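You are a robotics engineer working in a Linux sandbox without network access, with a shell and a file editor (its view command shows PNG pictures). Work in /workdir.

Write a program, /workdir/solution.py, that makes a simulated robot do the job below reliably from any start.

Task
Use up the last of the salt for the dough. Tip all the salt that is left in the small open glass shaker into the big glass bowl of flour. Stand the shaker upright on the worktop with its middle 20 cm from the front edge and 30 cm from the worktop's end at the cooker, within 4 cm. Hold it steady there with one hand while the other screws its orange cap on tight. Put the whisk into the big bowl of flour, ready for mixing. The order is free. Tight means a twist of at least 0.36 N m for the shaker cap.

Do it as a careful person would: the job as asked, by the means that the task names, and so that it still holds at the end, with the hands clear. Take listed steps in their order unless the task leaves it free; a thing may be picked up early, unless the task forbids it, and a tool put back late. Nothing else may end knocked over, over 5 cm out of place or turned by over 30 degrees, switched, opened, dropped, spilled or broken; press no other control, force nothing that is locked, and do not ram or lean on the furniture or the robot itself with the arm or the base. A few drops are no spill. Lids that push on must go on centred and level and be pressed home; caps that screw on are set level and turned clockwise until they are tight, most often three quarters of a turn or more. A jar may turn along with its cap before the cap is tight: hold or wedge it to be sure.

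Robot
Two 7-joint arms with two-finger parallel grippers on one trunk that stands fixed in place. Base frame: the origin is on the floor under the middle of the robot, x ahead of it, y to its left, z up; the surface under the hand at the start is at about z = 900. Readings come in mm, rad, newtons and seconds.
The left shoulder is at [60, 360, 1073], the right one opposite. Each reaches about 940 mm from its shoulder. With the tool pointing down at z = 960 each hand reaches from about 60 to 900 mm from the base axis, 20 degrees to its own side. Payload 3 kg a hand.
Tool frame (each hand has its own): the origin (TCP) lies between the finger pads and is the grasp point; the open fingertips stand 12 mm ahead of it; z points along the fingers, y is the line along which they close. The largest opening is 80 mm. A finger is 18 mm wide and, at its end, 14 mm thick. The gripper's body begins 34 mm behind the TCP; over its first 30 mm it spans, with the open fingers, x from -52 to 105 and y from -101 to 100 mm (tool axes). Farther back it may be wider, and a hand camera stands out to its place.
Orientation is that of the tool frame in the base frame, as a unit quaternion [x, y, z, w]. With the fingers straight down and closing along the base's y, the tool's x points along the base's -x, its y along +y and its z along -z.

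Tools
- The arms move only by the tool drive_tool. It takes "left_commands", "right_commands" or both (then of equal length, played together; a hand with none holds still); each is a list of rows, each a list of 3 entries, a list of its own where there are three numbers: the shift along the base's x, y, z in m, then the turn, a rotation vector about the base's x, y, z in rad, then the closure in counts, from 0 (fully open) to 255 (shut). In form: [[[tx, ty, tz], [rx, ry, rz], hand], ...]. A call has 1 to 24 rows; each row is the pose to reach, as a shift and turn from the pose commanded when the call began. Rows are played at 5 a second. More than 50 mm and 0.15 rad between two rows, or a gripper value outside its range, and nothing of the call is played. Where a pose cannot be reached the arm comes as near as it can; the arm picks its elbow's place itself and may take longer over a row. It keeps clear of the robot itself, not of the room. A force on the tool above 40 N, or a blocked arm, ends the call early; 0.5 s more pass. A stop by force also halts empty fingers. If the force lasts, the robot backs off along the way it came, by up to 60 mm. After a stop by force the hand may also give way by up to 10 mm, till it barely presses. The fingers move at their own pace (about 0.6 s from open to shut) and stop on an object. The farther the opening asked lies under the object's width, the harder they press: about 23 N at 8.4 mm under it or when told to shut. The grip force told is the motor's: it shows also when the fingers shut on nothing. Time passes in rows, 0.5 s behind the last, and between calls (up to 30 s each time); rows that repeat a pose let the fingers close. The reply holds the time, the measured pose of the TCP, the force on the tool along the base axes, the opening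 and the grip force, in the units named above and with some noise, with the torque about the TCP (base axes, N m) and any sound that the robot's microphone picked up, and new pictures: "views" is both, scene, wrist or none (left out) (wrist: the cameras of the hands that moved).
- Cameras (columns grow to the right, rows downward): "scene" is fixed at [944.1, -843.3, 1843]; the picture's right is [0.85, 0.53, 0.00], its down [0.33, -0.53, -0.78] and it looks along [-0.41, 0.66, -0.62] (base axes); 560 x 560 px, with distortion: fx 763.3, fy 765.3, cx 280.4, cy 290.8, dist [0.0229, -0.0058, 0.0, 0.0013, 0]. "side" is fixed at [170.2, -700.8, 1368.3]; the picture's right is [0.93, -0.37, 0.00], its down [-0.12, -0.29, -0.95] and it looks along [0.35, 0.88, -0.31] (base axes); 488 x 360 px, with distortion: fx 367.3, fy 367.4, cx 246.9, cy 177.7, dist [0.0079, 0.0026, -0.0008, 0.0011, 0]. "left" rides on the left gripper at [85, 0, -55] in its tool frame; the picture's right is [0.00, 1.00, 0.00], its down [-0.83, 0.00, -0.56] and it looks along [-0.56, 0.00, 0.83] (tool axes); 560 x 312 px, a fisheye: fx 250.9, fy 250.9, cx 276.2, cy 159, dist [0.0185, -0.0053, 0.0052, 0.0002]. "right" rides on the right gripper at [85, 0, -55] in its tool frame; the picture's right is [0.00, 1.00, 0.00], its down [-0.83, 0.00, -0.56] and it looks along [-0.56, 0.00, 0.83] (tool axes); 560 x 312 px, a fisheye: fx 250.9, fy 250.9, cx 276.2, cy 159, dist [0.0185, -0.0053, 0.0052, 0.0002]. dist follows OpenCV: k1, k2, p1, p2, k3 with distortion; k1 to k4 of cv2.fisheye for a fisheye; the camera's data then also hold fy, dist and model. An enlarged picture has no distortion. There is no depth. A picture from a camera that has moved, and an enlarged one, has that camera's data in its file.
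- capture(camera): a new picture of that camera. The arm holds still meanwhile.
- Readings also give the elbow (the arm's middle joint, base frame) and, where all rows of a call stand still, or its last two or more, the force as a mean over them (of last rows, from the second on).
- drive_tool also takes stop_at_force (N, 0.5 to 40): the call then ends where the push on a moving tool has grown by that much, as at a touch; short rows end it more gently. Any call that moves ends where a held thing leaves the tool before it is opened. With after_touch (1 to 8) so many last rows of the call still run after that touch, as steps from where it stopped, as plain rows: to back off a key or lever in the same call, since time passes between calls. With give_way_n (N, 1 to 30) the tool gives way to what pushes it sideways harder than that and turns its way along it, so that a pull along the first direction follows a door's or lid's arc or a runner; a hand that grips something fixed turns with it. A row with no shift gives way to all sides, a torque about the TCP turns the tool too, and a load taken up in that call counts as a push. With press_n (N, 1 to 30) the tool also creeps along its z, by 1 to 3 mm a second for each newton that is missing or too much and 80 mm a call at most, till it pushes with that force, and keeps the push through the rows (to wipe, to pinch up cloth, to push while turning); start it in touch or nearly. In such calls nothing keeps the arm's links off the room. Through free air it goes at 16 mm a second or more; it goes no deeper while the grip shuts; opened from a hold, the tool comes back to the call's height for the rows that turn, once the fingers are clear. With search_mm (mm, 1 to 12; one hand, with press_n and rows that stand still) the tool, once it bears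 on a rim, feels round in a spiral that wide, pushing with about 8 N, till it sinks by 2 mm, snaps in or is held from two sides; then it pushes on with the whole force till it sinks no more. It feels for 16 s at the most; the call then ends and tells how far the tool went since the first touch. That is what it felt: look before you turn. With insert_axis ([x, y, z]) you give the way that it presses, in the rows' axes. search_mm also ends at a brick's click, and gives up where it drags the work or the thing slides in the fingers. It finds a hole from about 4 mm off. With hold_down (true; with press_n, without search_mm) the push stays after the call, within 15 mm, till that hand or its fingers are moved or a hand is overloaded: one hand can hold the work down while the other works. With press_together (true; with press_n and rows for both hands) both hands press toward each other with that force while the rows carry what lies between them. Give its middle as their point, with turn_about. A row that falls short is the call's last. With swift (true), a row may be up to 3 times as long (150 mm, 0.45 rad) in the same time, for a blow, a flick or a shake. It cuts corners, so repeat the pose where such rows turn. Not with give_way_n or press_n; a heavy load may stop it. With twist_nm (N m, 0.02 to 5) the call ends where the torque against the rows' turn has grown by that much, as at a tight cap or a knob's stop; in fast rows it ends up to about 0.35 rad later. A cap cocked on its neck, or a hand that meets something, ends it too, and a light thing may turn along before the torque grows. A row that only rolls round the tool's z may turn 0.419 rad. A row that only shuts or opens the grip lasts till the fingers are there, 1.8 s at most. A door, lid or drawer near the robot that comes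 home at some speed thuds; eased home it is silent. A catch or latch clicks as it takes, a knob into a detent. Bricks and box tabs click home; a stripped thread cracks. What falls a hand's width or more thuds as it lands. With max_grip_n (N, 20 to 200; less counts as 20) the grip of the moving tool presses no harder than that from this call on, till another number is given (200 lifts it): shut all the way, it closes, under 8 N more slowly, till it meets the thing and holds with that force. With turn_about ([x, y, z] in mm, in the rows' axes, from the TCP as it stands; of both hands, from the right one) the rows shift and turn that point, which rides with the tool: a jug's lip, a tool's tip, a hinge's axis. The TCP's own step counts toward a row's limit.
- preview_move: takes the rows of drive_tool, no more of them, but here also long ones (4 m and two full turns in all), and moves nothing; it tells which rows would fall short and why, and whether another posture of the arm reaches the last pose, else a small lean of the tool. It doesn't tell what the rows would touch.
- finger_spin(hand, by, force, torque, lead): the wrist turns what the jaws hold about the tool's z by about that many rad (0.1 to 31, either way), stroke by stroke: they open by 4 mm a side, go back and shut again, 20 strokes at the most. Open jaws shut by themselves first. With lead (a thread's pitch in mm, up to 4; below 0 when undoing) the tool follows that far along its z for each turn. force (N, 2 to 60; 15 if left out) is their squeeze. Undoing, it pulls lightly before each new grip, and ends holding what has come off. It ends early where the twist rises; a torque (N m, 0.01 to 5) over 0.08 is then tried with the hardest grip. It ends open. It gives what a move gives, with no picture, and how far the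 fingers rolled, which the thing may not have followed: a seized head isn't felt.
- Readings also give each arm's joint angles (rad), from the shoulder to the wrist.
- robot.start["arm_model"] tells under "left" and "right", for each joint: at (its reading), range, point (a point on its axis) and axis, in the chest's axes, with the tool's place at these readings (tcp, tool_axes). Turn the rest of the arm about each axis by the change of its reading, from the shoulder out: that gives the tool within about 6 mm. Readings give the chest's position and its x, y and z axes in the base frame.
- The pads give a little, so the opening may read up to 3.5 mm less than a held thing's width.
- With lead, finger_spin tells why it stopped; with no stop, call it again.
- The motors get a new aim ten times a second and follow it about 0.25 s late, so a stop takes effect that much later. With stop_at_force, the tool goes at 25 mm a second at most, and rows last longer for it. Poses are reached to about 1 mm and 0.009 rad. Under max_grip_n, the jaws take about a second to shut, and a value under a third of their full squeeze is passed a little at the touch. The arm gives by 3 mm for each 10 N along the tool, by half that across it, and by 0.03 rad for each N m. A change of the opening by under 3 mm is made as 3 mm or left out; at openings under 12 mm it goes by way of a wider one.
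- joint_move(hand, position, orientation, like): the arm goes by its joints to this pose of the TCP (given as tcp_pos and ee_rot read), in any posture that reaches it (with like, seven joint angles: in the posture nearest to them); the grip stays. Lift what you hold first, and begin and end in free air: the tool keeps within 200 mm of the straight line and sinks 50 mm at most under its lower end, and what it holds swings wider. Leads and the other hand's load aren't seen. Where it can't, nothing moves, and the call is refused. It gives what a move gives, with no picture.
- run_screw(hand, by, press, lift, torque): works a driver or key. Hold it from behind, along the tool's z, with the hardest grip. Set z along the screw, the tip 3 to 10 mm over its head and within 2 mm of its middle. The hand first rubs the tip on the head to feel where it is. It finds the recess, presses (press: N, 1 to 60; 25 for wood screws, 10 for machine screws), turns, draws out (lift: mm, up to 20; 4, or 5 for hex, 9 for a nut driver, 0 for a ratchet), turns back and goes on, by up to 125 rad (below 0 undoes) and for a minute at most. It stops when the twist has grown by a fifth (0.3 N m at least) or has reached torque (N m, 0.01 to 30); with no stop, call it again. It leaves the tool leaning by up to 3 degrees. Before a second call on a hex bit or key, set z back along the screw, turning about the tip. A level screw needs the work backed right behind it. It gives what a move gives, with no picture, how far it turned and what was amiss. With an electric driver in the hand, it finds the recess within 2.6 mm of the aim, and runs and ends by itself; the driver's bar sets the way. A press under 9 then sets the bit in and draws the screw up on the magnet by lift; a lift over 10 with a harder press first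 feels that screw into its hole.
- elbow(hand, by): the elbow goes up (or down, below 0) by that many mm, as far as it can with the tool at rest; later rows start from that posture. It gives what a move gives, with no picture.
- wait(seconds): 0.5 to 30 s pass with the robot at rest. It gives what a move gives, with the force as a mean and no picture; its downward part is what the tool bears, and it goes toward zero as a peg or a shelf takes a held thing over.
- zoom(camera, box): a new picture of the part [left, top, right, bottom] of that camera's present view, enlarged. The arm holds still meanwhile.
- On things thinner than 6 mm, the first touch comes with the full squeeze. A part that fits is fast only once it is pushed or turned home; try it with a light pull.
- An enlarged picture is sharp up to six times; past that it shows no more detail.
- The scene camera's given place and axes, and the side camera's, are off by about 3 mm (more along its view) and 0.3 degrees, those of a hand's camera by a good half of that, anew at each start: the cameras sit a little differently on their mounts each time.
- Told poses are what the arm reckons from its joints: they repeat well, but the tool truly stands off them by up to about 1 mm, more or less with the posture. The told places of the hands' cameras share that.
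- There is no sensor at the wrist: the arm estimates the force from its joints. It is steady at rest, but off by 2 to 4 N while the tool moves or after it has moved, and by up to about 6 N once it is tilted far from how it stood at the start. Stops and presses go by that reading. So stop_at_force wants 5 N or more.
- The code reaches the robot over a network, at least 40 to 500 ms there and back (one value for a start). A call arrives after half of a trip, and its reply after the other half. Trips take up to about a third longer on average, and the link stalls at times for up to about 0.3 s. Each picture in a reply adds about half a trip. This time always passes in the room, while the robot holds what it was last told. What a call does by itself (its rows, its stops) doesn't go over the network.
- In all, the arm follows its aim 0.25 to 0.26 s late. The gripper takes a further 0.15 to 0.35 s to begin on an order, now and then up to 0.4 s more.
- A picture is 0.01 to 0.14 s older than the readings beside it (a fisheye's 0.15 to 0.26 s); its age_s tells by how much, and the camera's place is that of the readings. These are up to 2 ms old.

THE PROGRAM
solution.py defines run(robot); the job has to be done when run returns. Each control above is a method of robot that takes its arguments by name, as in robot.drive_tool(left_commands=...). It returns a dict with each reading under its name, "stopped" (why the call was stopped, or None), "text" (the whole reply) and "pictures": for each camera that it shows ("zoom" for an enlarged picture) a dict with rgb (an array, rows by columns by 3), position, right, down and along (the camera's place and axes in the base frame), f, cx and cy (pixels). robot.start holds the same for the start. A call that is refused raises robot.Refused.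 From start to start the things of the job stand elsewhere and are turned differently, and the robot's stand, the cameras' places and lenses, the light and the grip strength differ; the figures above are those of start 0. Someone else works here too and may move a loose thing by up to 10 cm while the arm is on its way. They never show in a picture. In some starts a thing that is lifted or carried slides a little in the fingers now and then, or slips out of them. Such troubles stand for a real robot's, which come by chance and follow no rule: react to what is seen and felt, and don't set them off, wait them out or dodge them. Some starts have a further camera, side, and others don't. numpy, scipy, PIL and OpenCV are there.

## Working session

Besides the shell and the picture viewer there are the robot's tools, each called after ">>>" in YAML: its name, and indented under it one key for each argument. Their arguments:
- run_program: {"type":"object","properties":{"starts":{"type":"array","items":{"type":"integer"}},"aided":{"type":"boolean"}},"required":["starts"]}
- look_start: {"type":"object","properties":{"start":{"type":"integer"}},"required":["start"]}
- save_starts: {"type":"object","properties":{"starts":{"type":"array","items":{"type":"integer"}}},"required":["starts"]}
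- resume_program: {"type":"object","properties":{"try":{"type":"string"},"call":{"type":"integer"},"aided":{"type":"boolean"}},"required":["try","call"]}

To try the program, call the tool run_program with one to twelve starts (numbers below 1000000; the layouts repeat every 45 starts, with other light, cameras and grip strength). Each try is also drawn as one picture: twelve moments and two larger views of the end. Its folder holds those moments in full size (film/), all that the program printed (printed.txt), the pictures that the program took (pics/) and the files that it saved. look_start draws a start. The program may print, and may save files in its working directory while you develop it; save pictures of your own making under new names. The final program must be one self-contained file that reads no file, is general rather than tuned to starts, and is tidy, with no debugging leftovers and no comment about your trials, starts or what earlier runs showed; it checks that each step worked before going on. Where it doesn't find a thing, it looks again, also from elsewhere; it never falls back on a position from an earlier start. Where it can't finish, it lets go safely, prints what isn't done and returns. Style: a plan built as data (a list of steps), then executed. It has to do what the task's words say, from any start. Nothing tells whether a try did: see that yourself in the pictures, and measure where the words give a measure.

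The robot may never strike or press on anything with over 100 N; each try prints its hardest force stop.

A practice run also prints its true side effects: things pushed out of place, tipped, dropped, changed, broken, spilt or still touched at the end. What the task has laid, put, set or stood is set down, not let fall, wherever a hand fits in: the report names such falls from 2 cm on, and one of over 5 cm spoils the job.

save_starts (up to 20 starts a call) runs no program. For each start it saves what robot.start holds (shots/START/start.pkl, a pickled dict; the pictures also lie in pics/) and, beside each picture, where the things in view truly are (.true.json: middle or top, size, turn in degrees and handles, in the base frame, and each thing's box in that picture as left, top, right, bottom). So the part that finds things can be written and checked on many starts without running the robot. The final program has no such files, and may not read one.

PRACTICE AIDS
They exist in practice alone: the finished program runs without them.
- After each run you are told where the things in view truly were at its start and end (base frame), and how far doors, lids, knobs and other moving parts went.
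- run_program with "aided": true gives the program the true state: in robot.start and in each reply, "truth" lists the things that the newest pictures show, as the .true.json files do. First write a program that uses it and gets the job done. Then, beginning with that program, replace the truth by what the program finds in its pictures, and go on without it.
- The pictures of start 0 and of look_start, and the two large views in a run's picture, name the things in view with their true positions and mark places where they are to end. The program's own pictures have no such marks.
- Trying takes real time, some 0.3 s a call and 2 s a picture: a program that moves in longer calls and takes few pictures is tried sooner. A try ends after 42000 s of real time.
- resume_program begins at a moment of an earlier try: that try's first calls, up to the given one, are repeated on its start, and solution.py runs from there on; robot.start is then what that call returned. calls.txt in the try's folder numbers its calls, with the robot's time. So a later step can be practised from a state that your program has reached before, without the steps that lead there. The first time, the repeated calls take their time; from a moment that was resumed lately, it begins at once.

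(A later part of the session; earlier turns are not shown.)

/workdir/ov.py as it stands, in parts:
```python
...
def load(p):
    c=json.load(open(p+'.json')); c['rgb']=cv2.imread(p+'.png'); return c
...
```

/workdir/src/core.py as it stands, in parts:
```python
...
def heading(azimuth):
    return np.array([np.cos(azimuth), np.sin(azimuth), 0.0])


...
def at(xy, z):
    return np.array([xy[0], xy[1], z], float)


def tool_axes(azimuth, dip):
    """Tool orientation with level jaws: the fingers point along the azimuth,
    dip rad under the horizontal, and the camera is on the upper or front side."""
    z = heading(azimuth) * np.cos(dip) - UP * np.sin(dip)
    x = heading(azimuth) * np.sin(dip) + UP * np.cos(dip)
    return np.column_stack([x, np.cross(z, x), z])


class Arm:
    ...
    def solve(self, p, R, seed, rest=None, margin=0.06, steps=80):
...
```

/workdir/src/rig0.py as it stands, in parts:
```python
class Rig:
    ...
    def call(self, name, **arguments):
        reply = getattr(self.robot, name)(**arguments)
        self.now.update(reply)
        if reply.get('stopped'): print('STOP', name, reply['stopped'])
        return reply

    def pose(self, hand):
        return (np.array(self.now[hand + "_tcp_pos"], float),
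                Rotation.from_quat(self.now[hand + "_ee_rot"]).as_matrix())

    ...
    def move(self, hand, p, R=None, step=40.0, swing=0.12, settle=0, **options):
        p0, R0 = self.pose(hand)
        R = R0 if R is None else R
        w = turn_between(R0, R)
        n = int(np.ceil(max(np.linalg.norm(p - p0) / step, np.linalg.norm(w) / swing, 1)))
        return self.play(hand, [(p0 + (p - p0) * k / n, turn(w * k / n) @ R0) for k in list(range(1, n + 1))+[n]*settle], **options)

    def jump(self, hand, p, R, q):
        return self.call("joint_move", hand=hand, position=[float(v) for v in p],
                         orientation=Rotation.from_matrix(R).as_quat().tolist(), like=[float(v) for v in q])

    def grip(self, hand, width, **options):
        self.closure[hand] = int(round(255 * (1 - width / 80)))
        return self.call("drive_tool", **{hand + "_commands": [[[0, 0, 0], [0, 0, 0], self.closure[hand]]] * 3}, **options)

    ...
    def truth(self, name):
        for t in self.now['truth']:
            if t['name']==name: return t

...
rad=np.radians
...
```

>>> resume_program:
  try: "005_start0"
  call: 53
  aided: true

```text
start 0: the program ran to its end; ended at 132 s after 40 calls; force stops 0; side effects: salt shaker is still touched; salt shaker/cap is still touched; picture: runs/010_start0/film.png
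truly, at the start (base frame, mm): salt shaker middle [738.0, -44.0, 949.0], turned -180.0 degrees; glass mixing bowl middle [454.0, 34.0, 959.0], turned 171.0 degrees; worktop front top [475.0, 300.0, 900.0], turned -90.0 degrees; whisk middle [445.0, 413.0, 922.0], turned 154.0 degrees; kitchen scale tare button middle [652.0, 146.0, 919.0], slid to -0.0 (shut 0.0, open 2.0)
truly, at the end (base frame, mm): salt shaker middle [549.0, -158.0, 949.0], turned -150.0 degrees; glass mixing bowl middle [454.0, 34.0, 959.0], turned 171.0 degrees; worktop front top [475.0, 300.0, 900.0], turned -90.0 degrees; whisk middle [445.0, 413.0, 922.0], turned 154.0 degrees; shaker cap middle [549.0, -155.0, 1015.0], turned 175.0 degrees; top baking unit drawer middle [584.0, -138.0, 771.0], slid to 0.0 (shut 0.0, open 475.0); kitchen scale tare button middle [652.0, 146.0, 919.0], slid to -0.0 (shut 0.0, open 2.0); second baking unit drawer middle [584.0, -138.0, 629.0], slid to 0.0 (shut 0.0, open 475.0); butter chunk middle [862.0, -305.0, 921.0]; butter chunk middle [857.0, -367.0, 920.0]; egg yolk middle [934.0, -136.0, 912.0]; butter chunk middle [915.0, -295.0, 922.0]; egg yolk middle [939.0, -173.0, 912.0]; butter chunk middle [897.0, -340.0, 917.0]; butter plate middle [900.0, -341.0, 912.0], turned -90.0 degrees; kitchen scale middle [735.0, 205.0, 909.0], turned -87.0 degrees
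truly, parts that move: kitchen scale tare button slides from 0 (shut) to 2 (open) mm: -0 at the start, -0 to -0 on the way, -0 at the end; top baking unit drawer slides from 0 (shut) to 475 (open) mm: 0 at the start, 0 to 0 on the way, 0 at the end; second baking unit drawer slides from 0 (shut) to 475 (open) mm: 0 at the start, 0 to 0 on the way, 0 at the end
 hand): the force on the tool changed by as much as was asked; the commanded pose now lies on the row's line, as far along as the tool got
(-1.5, 0) [547.6, -158.5, 1015.6] [-0.1 -0.1  1. ] ([547.0, -159.0, 1009.0], 0, [549.0, -158.0, 949.0], 0)
STOP drive_tool stopped in row 8 (left hand): the force on the tool changed by as much as was asked; the commanded pose now lies on the row's line, as far along as the tool got
(0, 1.5) [550.0, -156.6, 1015.8] [1.2 0.  1.2] ([550.0, -157.0, 1009.0], 0, [549.0, -158.0, 949.0], 0)
STOP drive_tool stopped in row 9 (left hand): the force on the tool changed by as much as was asked; the commanded pose now lies on the row's line, as far along as the tool got
(0, -1.5) [549.1, -160.3, 1015.7] [ 0.4 -1.   1. ] ([549.0, -160.0, 1009.0], 0, [549.0, -158.0, 949.0], 0)
STOP drive_tool stopped in row 8 (left hand): the force on the tool changed by as much as was asked; the commanded pose now lies on the row's line, as far along as the tool got
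(2.5, 0) [551.4, -158.0, 1015.7] [ 0.4 -0.1  1.1] ([551.0, -158.0, 1009.0], 0, [549.0, -158.0, 949.0], 0)
STOP drive_tool stopped in row 9 (left hand): the force on the tool changed by as much as was asked; the commanded pose now lies on the row's line, as far along as the tool got
(-2.5, 0) [546.7, -157.8, 1015.9] [ 0.1 -0.5 -0.5] ([547.0, -158.0, 1009.0], 0, [549.0, -158.0, 949.0], 0)
STOP drive_tool stopped in row 9 (left hand): the force on the tool changed by as much as was asked; the commanded pose now lies on the row's line, as far along as the tool got
(0, 2.5) [549.1, -155.8, 1015.9] [0.2 0.6 0.2] ([549.0, -156.0, 1009.0], 0, [549.0, -158.0, 949.0], 0)
STOP drive_tool stopped in row 8 (left hand): the force on the tool changed by as much as was asked; the commanded pose now lies on the row's line, as far along as the tool got
(0, -2.5) [549.2, -160.4, 1015.7] [-0.3  0.3  0.7] ([549.0, -161.0, 1009.0], 0, [549.0, -158.0, 949.0], 0)
STOP drive_tool stopped in row 8 (left hand): the force on the tool changed by as much as was asked; the commanded pose now lies on the row's line, as far along as the tool got
(4, 0) [552.9, -158.1, 1016.0] [0.3 0.  1.2] ([553.0, -159.0, 1009.0], 0, [549.0, -158.0, 949.0], 0)
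STOP drive_tool stopped in row 9 (left hand): the force on the tool changed by as much as was asked; the commanded pose now lies on the row's line, as far along as the tool got
(0, 4) [548.9, -154.2, 1015.7] [-0.2  0.2  0.8] ([549.0, -155.0, 1009.0], 0, [549.0, -158.0, 949.0], 0)
```

```bash
cd /workdir; cat > src/e3.py <<'E'
def run(robot):
    g=Rig(robot); g.closure['right']=255; g.closure['left']=255
    def tr():
        g.call('capture',camera='right')
        c,s=g.truth('shaker cap'),g.truth('salt shaker')
        return (c['centre'],c['tilt'],s['centre'],s['tilt'])
    G=np.array([549.3,-158,0])
    for off in [(0.7,0),(-0.7,0),(0,0.7),(0,-0.7),(-1.5,0),(0,1.8),(2,-2),(-2.5,2.5)]:
        P=G+[off[0],off[1],0]
        g.move('left',at(P,1022),tool_axes(rad(-45),rad(60)),settle=2); f0=np.array(g.now['left_force'])
        r=g.move('left',at(P,999),step=1.5,stop_at_force=6); print(off,g.now['left_tcp_pos'],np.array(g.now['left_force'])-f0,tr())
        if g.now['left_tcp_pos'][2]>1010:
            t=g.now['time']
            r=g.call('drive_tool',left_commands=[[[0,0,0],[0,0,0],255]]*6,press_n=8,search_mm=4,insert_axis=[0,0,-1])
            print('   search',g.now['time']-t,g.now['left_tcp_pos'],g.now['left_force'],tr(),[l for l in r['text'].split('\n') if not l.startswith(('left','right','chest','time'))])
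        g.move('left',at(g.pose('left')[0],1022),step=4)
E
cat src/core.py src/rig0.py src/e3.py | sed "s/if reply.get('stopped'): print('STOP', name, reply\['stopped'\])/if reply.get('stopped'): print('STOP', reply['stopped'][:150 if 'force on' not in reply['stopped'] else 20])/" > solution.py
```

```text
(no output)
```

>>> resume_program:
  try: "005_start0"
  call: 53
  aided: true

```text
start 0: the program ran to its end; ended at 182 s after 46 calls; force stops 0; side effects: salt shaker is still touched; salt shaker/cap is still touched; picture: runs/011_start0/film.png
truly, at the start (base frame, mm): salt shaker middle [738.0, -44.0, 949.0], turned -180.0 degrees; glass mixing bowl middle [454.0, 34.0, 959.0], turned 171.0 degrees; worktop front top [475.0, 300.0, 900.0], turned -90.0 degrees; whisk middle [445.0, 413.0, 922.0], turned 154.0 degrees; kitchen scale tare button middle [652.0, 146.0, 919.0], slid to -0.0 (shut 0.0, open 2.0)
truly, at the end (base frame, mm): salt shaker middle [550.0, -158.0, 950.0], turned -154.0 degrees; glass mixing bowl middle [454.0, 34.0, 959.0], turned 171.0 degrees; worktop front top [475.0, 300.0, 900.0], turned -90.0 degrees; whisk middle [445.0, 413.0, 922.0], turned 154.0 degrees; shaker cap middle [549.0, -158.0, 1015.0], turned -177.0 degrees; top baking unit drawer middle [584.0, -138.0, 771.0], slid to 0.0 (shut 0.0, open 475.0); kitchen scale tare button middle [652.0, 146.0, 919.0], slid to -0.0 (shut 0.0, open 2.0); second baking unit drawer middle [584.0, -138.0, 629.0], slid to 0.0 (shut 0.0, open 475.0); butter chunk middle [862.0, -305.0, 921.0]; butter chunk middle [857.0, -367.0, 920.0]; egg yolk middle [934.0, -136.0, 912.0]; butter chunk middle [915.0, -295.0, 922.0]; egg yolk middle [939.0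, -173.0, 912.0]; butter chunk middle [897.0, -340.0, 917.0]; butter plate middle [900.0, -341.0, 912.0], turned -90.0 degrees; kitchen scale middle [735.0, 205.0, 909.0], turned -87.0 degrees
truly, parts that move: kitchen scale tare button slides from 0 (shut) to 2 (open) mm: -0 at the start, -0 to -0 on the way, -0 at the end; top baking unit drawer slides from 0 (shut) to 475 (open) mm: 0 at the start, 0 to 0 on the way, 0 at the end; second baking unit drawer slides from 0 (shut) to 475 (open) mm: 0 at the start, 0 to 0 on the way, 0 at the end
pped in row 6 (left hand): it sank and bears again, or is held from two sides; the commanded pose is now the measured one
   search 4.8999999999999915 [550.4, -158.8, 1000.7] [0.5, 0.7, 2.1] ([550.0, -158.0, 994.0], 0, [549.0, -158.0, 949.0], 0) ['the left tool went since the first touch: [1.5, 0.6, -15.1]', 'stopped in row 6 (left hand): it sank and bears again, or is held from two sides; the commanded pose is now the measured one']
STOP stopped in row 8 (le
(-1.5, 0) [547.8, -157.5, 1015.9] [-0.1 -0.3  0.4] ([547.0, -157.0, 1009.0], 0, [549.0, -158.0, 949.0], 0)
STOP stopped in row 6 (left hand): it sank and bears again, or is held from two sides; the commanded pose is now the measured one
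   search 5.200000000000003 [550.1, -158.5, 1000.9] [-0.5, 1.1, 1.6] ([549.0, -158.0, 994.0], 0, [550.0, -158.0, 949.0], 0) ['the left tool went since the first touch: [2.1, -0.5, -15.1]', 'stopped in row 6 (left hand): it sank and bears again, or is held from two sides; the commanded pose is now the measured one']
STOP stopped in row 8 (le
(0, 1.8) [549.1, -155.8, 1015.8] [-0.4  0.   1.9] ([548.0, -156.0, 1009.0], 0, [550.0, -158.0, 949.0], 0)
STOP stopped in row 6 (left hand): it sank and bears again, or is held from two sides; the commanded pose is now the measured one
   search 8.199999999999989 [551.2, -157.3, 1001.4] [-0.8, -0.8, 2.1] ([550.0, -157.0, 994.0], 1, [550.0, -158.0, 950.0], 1) ['the left tool went since the first touch: [1.8, -1.1, -14.5]', 'stopped in row 6 (left hand): it sank and bears again, or is held from two sides; the commanded pose is now the measured one']
STOP stopped in row 8 (le
(2, -2) [550.3, -160.1, 1016.7] [ 0.2 -0.1  0.2] ([549.0, -159.0, 1010.0], 1, [550.0, -158.0, 950.0], 1)
STOP stopped in row 6 (left hand): it sank and bears again, or is held from two sides; the commanded pose is now the measured one
   search 7.300000000000011 [551.8, -157.7, 1002.2] [-0.8, 0.9, 2.1] ([550.0, -156.0, 995.0], 2, [550.0, -158.0, 950.0], 2) ['the left tool went since the first touch: [1.5, 2.6, -14.3]', 'stopped in row 6 (left hand): it sank and bears again, or is held from two sides; the commanded pose is now the measured one']
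STOP stopped in row 7 (le
(-2.5, 2.5) [546.9, -155.1, 1017.3] [-1.   0.1  1.7] ([545.0, -154.0, 1010.0], 2, [550.0, -158.0, 950.0], 2)
   search 17.400000000000006 [549.3, -159.0, 1009.5] [0.9, 1.2, 2.1] ([549.0, -158.0, 1001.0], 10, [550.0, -158.0, 950.0], 1) ['the left tool went since the first touch: [2.3, -3.4, -7.8]']
```

```bash
cd /workdir; head -12 runs/011_start0/printed.txt | cut -c1-170
```

```text
(0.7, 0) [549.9, -158.2, 1000.6] [-1.5  0.7  3.3] ([550.0, -158.0, 994.0], 0, [549.0, -158.0, 949.0], 0)
STOP stopped in row 8 (le
(-0.7, 0) [548.7, -158.0, 1016.0] [-1.   0.1  0.3] ([549.0, -158.0, 1009.0], 0, [550.0, -158.0, 949.0], 0)
STOP stopped in row 6 (left hand): it sank and bears again, or is held from two sides; the commanded pose is now the measured one
   search 3.700000000000003 [549.2, -158.2, 1000.8] [-0.4, 0.9, 1.1] ([549.0, -159.0, 994.0], 0, [549.0, -158.0, 949.0], 0) ['the left tool went since the first touch: [0
STOP stopped in row 8 (le
(0, 0.7) [549.4, -157.0, 1015.8] [-0.6  1.2  0.7] ([549.0, -157.0, 1009.0], 0, [549.0, -158.0, 949.0], 0)
STOP stopped in row 6 (left hand): it sank and bears again, or is held from two sides; the commanded pose is now the measured one
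   search 5.5 [549.9, -158.7, 1000.8] [0.7, 1.2, 2.3] ([550.0, -159.0, 994.0], 0, [549.0, -158.0, 949.0], 0) ['the left tool went since the first touch: [0.7, -1.5, -15.0
STOP stopped in row 8 (le
(0, -0.7) [549.0, -159.2, 1016.1] [ 0.8 -0.4  0.7] ([549.0, -159.0, 1009.0], 0, [549.0, -158.0, 949.0], 0)
STOP stopped in row 6 (left hand): it sank and bears again, or is held from two sides; the commanded pose is now the measured one
```

```bash
cd /workdir
cat > src/view.py <<'E'


class View:
    """One picture with its camera: projects base-frame points and samples colours at them."""

    def __init__(self, picture):
        self.rgb = np.asarray(picture["rgb"], np.float32)
        self.position = np.array(picture["position"], float)
        self.axes = np.array([picture["right"], picture["down"], picture["along"]], float)
        self.focal = np.array([picture["f"], picture.get("fy", picture["f"])])
        self.centre = np.array([picture["cx"], picture["cy"]])
        self.dist = picture["dist"] if picture.get("model") == "fisheye" else None
        self.size = np.array(self.rgb.shape[1::-1])
        self.clear = np.ones(self.rgb.shape[:2], np.uint8)

    def project(self, points):
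        d = (np.asarray(points, float) - self.position) @ self.axes.T
        r = np.hypot(d[..., 0], d[..., 1]) + 1e-9
        angle = np.arctan2(r, d[..., 2])
        if self.dist is None:
            radius = np.tan(np.minimum(angle, 1.5))
        else:
            radius = angle * (1 + sum(k * angle ** (2 * i + 2) for i, k in enumerate(self.dist)))
        return d[..., :2] * (radius / r)[..., None] * self.focal + self.centre, angle

    def hide(self, points):
        """Mark the outline of a convex body as blocking the view."""
        pixels, angle = self.project(points)
        if (angle < 1.4).sum() >= 3:
            hull = cv2.convexHull(np.int32(pixels[angle < 1.4]))
            cv2.fillConvexPoly(self.clear, hull, 0)
            cv2.polylines(self.clear, [hull], True, 0, 5)

    def sample(self, points, image=None):
        """Values at a two-dimensional array of points, and which of the points are in sight."""
        pixels, angle = self.project(points)
        pixels = pixels.astype(np.float32)
        values = cv2.remap(self.rgb if image is None else image, pixels, None, cv2.INTER_LINEAR,
                           borderMode=cv2.BORDER_REPLICATE)
        seen = cv2.remap(self.clear, pixels, None, cv2.INTER_NEAREST) > 0
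        return values, seen & (angle < 1.05)


class Grid:
    """A raster of the base frame's xy plane: rows run along x, columns along y."""

    def __init__(self, low, high, cell):
        self.low, self.cell = np.array(low[:2], float), cell
        self.x, self.y = np.meshgrid(np.arange(low[0], high[0], cell), np.arange(low[1], high[1], cell),
                                     indexing="ij")

    def points(self, z):
        return np.stack([self.x, self.y, np.full_like(self.x, z)], -1)

    def place(self, index):
        return self.low + np.array(index[:2]) * self.cell

    def read(self, image, xy, outside=0.0):
        index = (np.asarray(xy)[..., :2] - self.low) / self.cell
        return ndimage.map_coordinates(image, np.moveaxis(index, -1, 0), order=1, cval=outside)
E
cat > src/e5.py <<'E'
def run(robot):
    import pickle
    g=Rig(robot); out={'truth':list(robot.start['truth'])}
    def cap(h):
        r=g.call('capture',camera=h); out['truth']+=r['truth']; return r['pictures'][h]
    def zoom(h,pic,P,half):
        v=View(pic); ring=np.array([np.array(P)+half*heading(a) for a in np.linspace(0,6.28,12)]); u=v.project(ring)[0]
        c=(u.min(0)+u.max(0))/2; s=max((u.max(0)-u.min(0)).max()/2,45)
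        lo=np.clip(c-s,0,v.size-2*s)
        return g.call('zoom',camera=h,box=[int(lo[0]),int(lo[1]),int(lo[0]+2*s),int(lo[1]+2*s)])['pictures']['zoom']
    T=lambda n:[t for t in out['truth'] if t['name']==n][0]
    R=tool_axes(np.pi,rad(75))
    g.move('left',np.array([480,330,1375.]),R); g.move('right',np.array([498,-200,1375.]),R)
    out['R']=cap('right'); out['L']=cap('left')
    S=at(T('salt shaker')['centre'],998)
    out['Rz']=zoom('right',out['R'],S,70)
    out['Lz']=zoom('left',out['L'],T('whisk')['centre'],160)
    az=rad(55); R=tool_axes(az,rad(4)); rest=np.array([0,0.5,0,1.8,2.0,1.3,0.8])
    p=at(S,1110)-heading(az)*90
    g.jump('right',p,R,g.arms['right'].solve(p,R,rest,rest))
    out['H']=cap('right'); out['Hz']=zoom('right',out['H'],S,45)
    out['L2']=cap('left')
    g.grip('right',0); print('grip',g.now['right_gripper_force'])
    pickle.dump(out,open('data.pkl','wb'))
E
cat src/core.py src/view.py src/rig0.py src/e5.py > solution.py
```

```text
(no output)
```

>>> run_program:
  starts: [0,3,4,11,14,15]
  aided: true

```text
start 0: the program ran to its end; ended at 10 s after 11 calls; force stops 0; side effects: none; picture: runs/012_start0/film.png
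truly, at the start (base frame, mm): salt shaker middle [738.0, -44.0, 949.0], turned -180.0 degrees; glass mixing bowl middle [454.0, 34.0, 959.0], turned 171.0 degrees; worktop front top [475.0, 300.0, 900.0], turned -90.0 degrees; whisk middle [445.0, 413.0, 922.0], turned 154.0 degrees; kitchen scale tare button middle [652.0, 146.0, 919.0], slid to -0.0 (shut 0.0, open 2.0)
truly, at the end (base frame, mm): salt shaker middle [738.0, -44.0, 949.0], turned -180.0 degrees; glass mixing bowl middle [454.0, 34.0, 959.0], turned 171.0 degrees; worktop front top [475.0, 300.0, 900.0], turned -90.0 degrees; whisk middle [445.0, 413.0, 922.0], turned 154.0 degrees; egg yolk middle [934.0, -136.0, 912.0]; butter chunk middle [862.0, -305.0, 921.0]; shaker cap middle [430.0, -150.0, 911.0], turned -90.0 degrees; egg yolk middle [939.0, -173.0, 912.0]; kitchen scale tare button middle [652.0, 146.0, 919.0], slid to -0.0 (shut 0.0, open 2.0); yolk bowl middle [962.0, -152.0, 933.0], turned -20.0 degrees; egg yolk middle [968.0, -121.0, 912.0]; butter chunk middle [915.0, -295.0, 922.0]; top baking unit drawer middle [584.0, -138.0, 771.0], slid to 0.0 (shut 0.0, open 475.0); egg yolk middle [975.0, -181.0, 912.0]; butter chunk middle [857.0, -367.0, 920.0]; butter chunk middle [897.0, -340.0, 917.0]
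truly, parts that move: kitchen scale tare button slides from 0 (shut) to 2 (open) mm: -0 at the start, -0 to -0 on the way, -0 at the end; top baking unit drawer slides from 0 (shut) to 475 (open) mm: 0 at the start, 0 to 0 on the way, 0 at the end
grip 17.6

start 3: the program ran to its end; ended at 9 s after 11 calls; force stops 0; side effects: none; picture: runs/012_start3/film.png
truly, at the start (base frame, mm): salt shaker middle [751.0, -160.0, 949.0], turned -151.0 degrees; glass mixing bowl middle [448.0, 70.0, 959.0], turned -15.0 degrees; worktop front top [475.0, 300.0, 900.0], turned -90.0 degrees; whisk middle [400.0, 420.0, 922.0], turned -103.0 degrees; kitchen scale tare button middle [652.0, 145.0, 919.0], slid to -0.0 (shut 0.0, open 2.0); shaker cap middle [430.0, -150.0, 911.0], turned -90.0 degrees; kitchen scale middle [735.0, 205.0, 909.0], turned -87.0 degrees
truly, at the end (base frame, mm): salt shaker middle [751.0, -160.0, 949.0], turned -151.0 degrees; glass mixing bowl middle [448.0, 70.0, 959.0], turned -15.0 degrees; worktop front top [475.0, 300.0, 900.0], turned -90.0 degrees; whisk middle [400.0, 420.0, 922.0], turned -103.0 degrees; butter chunk middle [862.0, -306.0, 921.0]; butter chunk middle [857.0, -367.0, 920.0]; butter chunk middle [915.0, -295.0, 922.0]; butter chunk middle [897.0, -341.0, 917.0]; butter plate middle [900.0, -341.0, 912.0], turned -90.0 degrees; egg yolk middle [939.0, -173.0, 912.0]; butter chunk middle [935.0, -338.0, 917.0]; egg yolk middle [934.0, -137.0, 912.0]; butter chunk middle [917.0, -384.0, 918.0]; yolk bowl middle [962.0, -152.0, 933.0], turned -20.0 degrees; shaker cap middle [430.0, -150.0, 911.0], turned -90.0 degrees; egg yolk middle [975.0, -181.0, 912.0]
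truly, parts that move: kitchen scale tare button slides from 0 (shut) to 2 (open) mm: -0 at the start, -0 to -0 on the way, -0 at the end
grip 29.9

start 4: the program ran to its end; ended at 10 s after 11 calls; force stops 0; side effects: none; picture: runs/012_start4/film.png
truly, at the start (base frame, mm): salt shaker middle [835.0, -86.0, 949.0], turned 94.0 degrees; glass mixing bowl middle [525.0, 53.0, 959.0], turned 0.0 degrees; worktop front top [525.0, 300.0, 900.0], turned -90.0 degrees; whisk middle [507.0, 314.0, 921.0], turned 5.0 degrees
truly, at the end (base frame, mm): salt shaker middle [835.0, -86.0, 949.0], turned 94.0 degrees; glass mixing bowl middle [525.0, 53.0, 959.0], turned 0.0 degrees; worktop front top [525.0, 300.0, 900.0], turned -90.0 degrees; whisk middle [507.0, 314.0, 921.0], turned 5.0 degrees; butter chunk middle [912.0, -306.0, 921.0]; egg yolk middle [984.0, -137.0, 912.0]; egg yolk middle [989.0, -173.0, 912.0]; yolk bowl middle [1012.0, -152.0, 933.0], turned -20.0 degrees; butter chunk middle [965.0, -295.0, 922.0]; butter chunk middle [907.0, -367.0, 920.0]; egg yolk middle [1018.0, -121.0, 912.0]; butter chunk middle [947.0, -341.0, 917.0]; egg yolk middle [1025.0, -181.0, 912.0]; butter plate middle [950.0, -341.0, 912.0], turned -90.0 degrees; egg yolk middle [1043.0, -149.0, 912.0]; butter chunk middle [985.0, -338.0, 917.0]
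grip 23.8

start 11: the program ran to its end; ended at 12 s after 11 calls; force stops 0; side effects: none; picture: runs/012_start11/film.png
truly, at the start (base frame, mm): salt shaker middle [711.0, -17.0, 949.0], turned -81.0 degrees; glass mixing bowl middle [540.0, 70.0, 959.0], turned -90.0 degrees; worktop front top [475.0, 300.0, 900.0], turned -90.0 degrees; whisk middle [490.0, 485.0, 922.0], turned 13.0 degrees; shaker cap middle [430.0, -150.0, 911.0], turned -90.0 degrees
truly, at the end (base frame, mm): salt shaker middle [711.0, -17.0, 949.0], turned -81.0 degrees; glass mixing bowl middle [540.0, 70.0, 959.0], turned -90.0 degrees; worktop front top [475.0, 300.0, 900.0], turned -90.0 degrees; whisk middle [490.0, 485.0, 922.0], turned 13.0 degrees; kitchen scale tare button middle [652.0, 146.0, 919.0], slid to -0.0 (shut 0.0, open 2.0); shaker cap middle [430.0, -150.0, 911.0], turned -90.0 degrees; egg yolk middle [934.0, -136.0, 912.0]; top baking unit drawer middle [584.0, -138.0, 771.0], slid to 0.0 (shut 0.0, open 475.0); butter chunk middle [862.0, -305.0, 921.0]; egg yolk middle [939.0, -173.0, 912.0]; yolk bowl middle [962.0, -152.0, 933.0], turned -20.0 degrees; kitchen scale middle [735.0, 205.0, 909.0], turned -87.0 degrees; egg yolk middle [968.0, -121.0, 912.0]; butter chunk middle [915.0, -295.0, 922.0]; egg yolk middle [975.0, -181.0, 912.0]; egg yolk middle [993.0, -149.0, 912.0]
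truly, parts that move: kitchen scale tare button slides from 0 (shut) to 2 (open) mm: -0 at the start, -0 to -0 on the way, -0 at the end; top baking unit drawer slides from 0 (shut) to 475 (open) mm: 0 at the start, 0 to 0 on the way, 0 at the end
grip 33.6

start 14: the program ran to its end; ended at 11 s after 11 calls; force stops 0; side effects: none; picture: runs/012_start14/film.png
truly, at the start (base frame, mm): salt shaker middle [805.0, 96.0, 949.0], turned 26.0 degrees; glass mixing bowl middle [549.0, 102.0, 959.0], turned -102.0 degrees; worktop front top [575.0, 350.0, 900.0], turned -90.0 degrees; whisk middle [595.0, 503.0, 922.0], turned -118.0 degrees; shaker cap middle [530.0, -100.0, 911.0], turned -90.0 degrees
truly, at the end (base frame, mm): salt shaker middle [805.0, 96.0, 949.0], turned 26.0 degrees; glass mixing bowl middle [549.0, 102.0, 959.0], turned -102.0 degrees; worktop front top [575.0, 350.0, 900.0], turned -90.0 degrees; whisk middle [595.0, 503.0, 922.0], turned -118.0 degrees; kitchen scale tare button middle [752.0, 196.0, 919.0], slid to -0.0 (shut 0.0, open 2.0); kitchen scale middle [835.0, 255.0, 909.0], turned -87.0 degrees; shaker cap middle [530.0, -100.0, 911.0], turned -90.0 degrees; top baking unit drawer middle [684.0, -88.0, 771.0], slid to 0.0 (shut 0.0, open 475.0); egg yolk middle [1039.0, -123.0, 912.0]; yolk bowl middle [1062.0, -102.0, 933.0], turned -20.0 degrees; egg yolk middle [1068.0, -71.0, 912.0]; filling bowl middle [1050.0, 200.0, 927.0], turned -90.0 degrees; egg yolk middle [1075.0, -131.0, 912.0]; egg yolk middle [1093.0, -99.0, 912.0]; teaspoon middle [840.0, 400.0, 907.0], turned 2.0 degrees; butter plate middle [1000.0, -291.0, 912.0], turned -90.0 degrees
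truly, parts that move: kitchen scale tare button slides from 0 (shut) to 2 (open) mm: -0 at the start, -0 to -0 on the way, -0 at the end; top baking unit drawer slides from 0 (shut) to 475 (open) mm: 0 at the start, 0 to 0 on the way, 0 at the end
grip 16.1

start 15: the program ran to its end; ended at 9 s after 11 calls; force stops 0; side effects: none; picture: runs/012_start15/film.png
truly, at the start (base frame, mm): salt shaker middle [869.0, -104.0, 949.0], turned -173.0 degrees; glass mixing bowl middle [590.0, 70.0, 959.0], turned -90.0 degrees; worktop front top [525.0, 300.0, 900.0], turned -90.0 degrees; whisk middle [520.0, 361.0, 922.0], turned 91.0 degrees; shaker cap middle [480.0, -150.0, 911.0], turned -90.0 degrees
truly, at the end (base frame, mm): salt shaker middle [869.0, -104.0, 949.0], turned -173.0 degrees; glass mixing bowl middle [590.0, 70.0, 959.0], turned -90.0 degrees; worktop front top [525.0, 300.0, 900.0], turned -90.0 degrees; whisk middle [520.0, 361.0, 922.0], turned 91.0 degrees; butter chunk middle [912.0, -305.0, 921.0]; egg yolk middle [989.0, -173.0, 912.0]; egg yolk middle [984.0, -136.0, 912.0]; butter chunk middle [965.0, -295.0, 922.0]; yolk bowl middle [1012.0, -152.0, 933.0], turned -20.0 degrees; butter chunk middle [947.0, -340.0, 917.0]; butter chunk middle [907.0, -367.0, 920.0]; egg yolk middle [1025.0, -181.0, 912.0]; egg yolk middle [1018.0, -121.0, 912.0]; butter plate middle [950.0, -341.0, 912.0], turned -90.0 degrees; egg yolk middle [1043.0, -149.0, 912.0]; butter chunk middle [985.0, -337.0, 917.0]
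grip 25.1
```

```bash
cd /workdir
python3 -c "
import pickle,numpy as np,cv2
rows=[]
for s in (3,14,15):
    d=pickle.load(open(f'runs/012_start{s}/data.pkl','rb'))
    z=lambda k:cv2.resize(d[k]['rgb'],(312,312),interpolation=cv2.INTER_AREA)
    rows.append(np.hstack([d['R']['rgb'],d['L']['rgb'],z('Rz'),z('Hz')]))
cv2.imwrite('/tmp/m.png',np.vstack(rows)[...,::-1])
"
```

```text
(no output)
```

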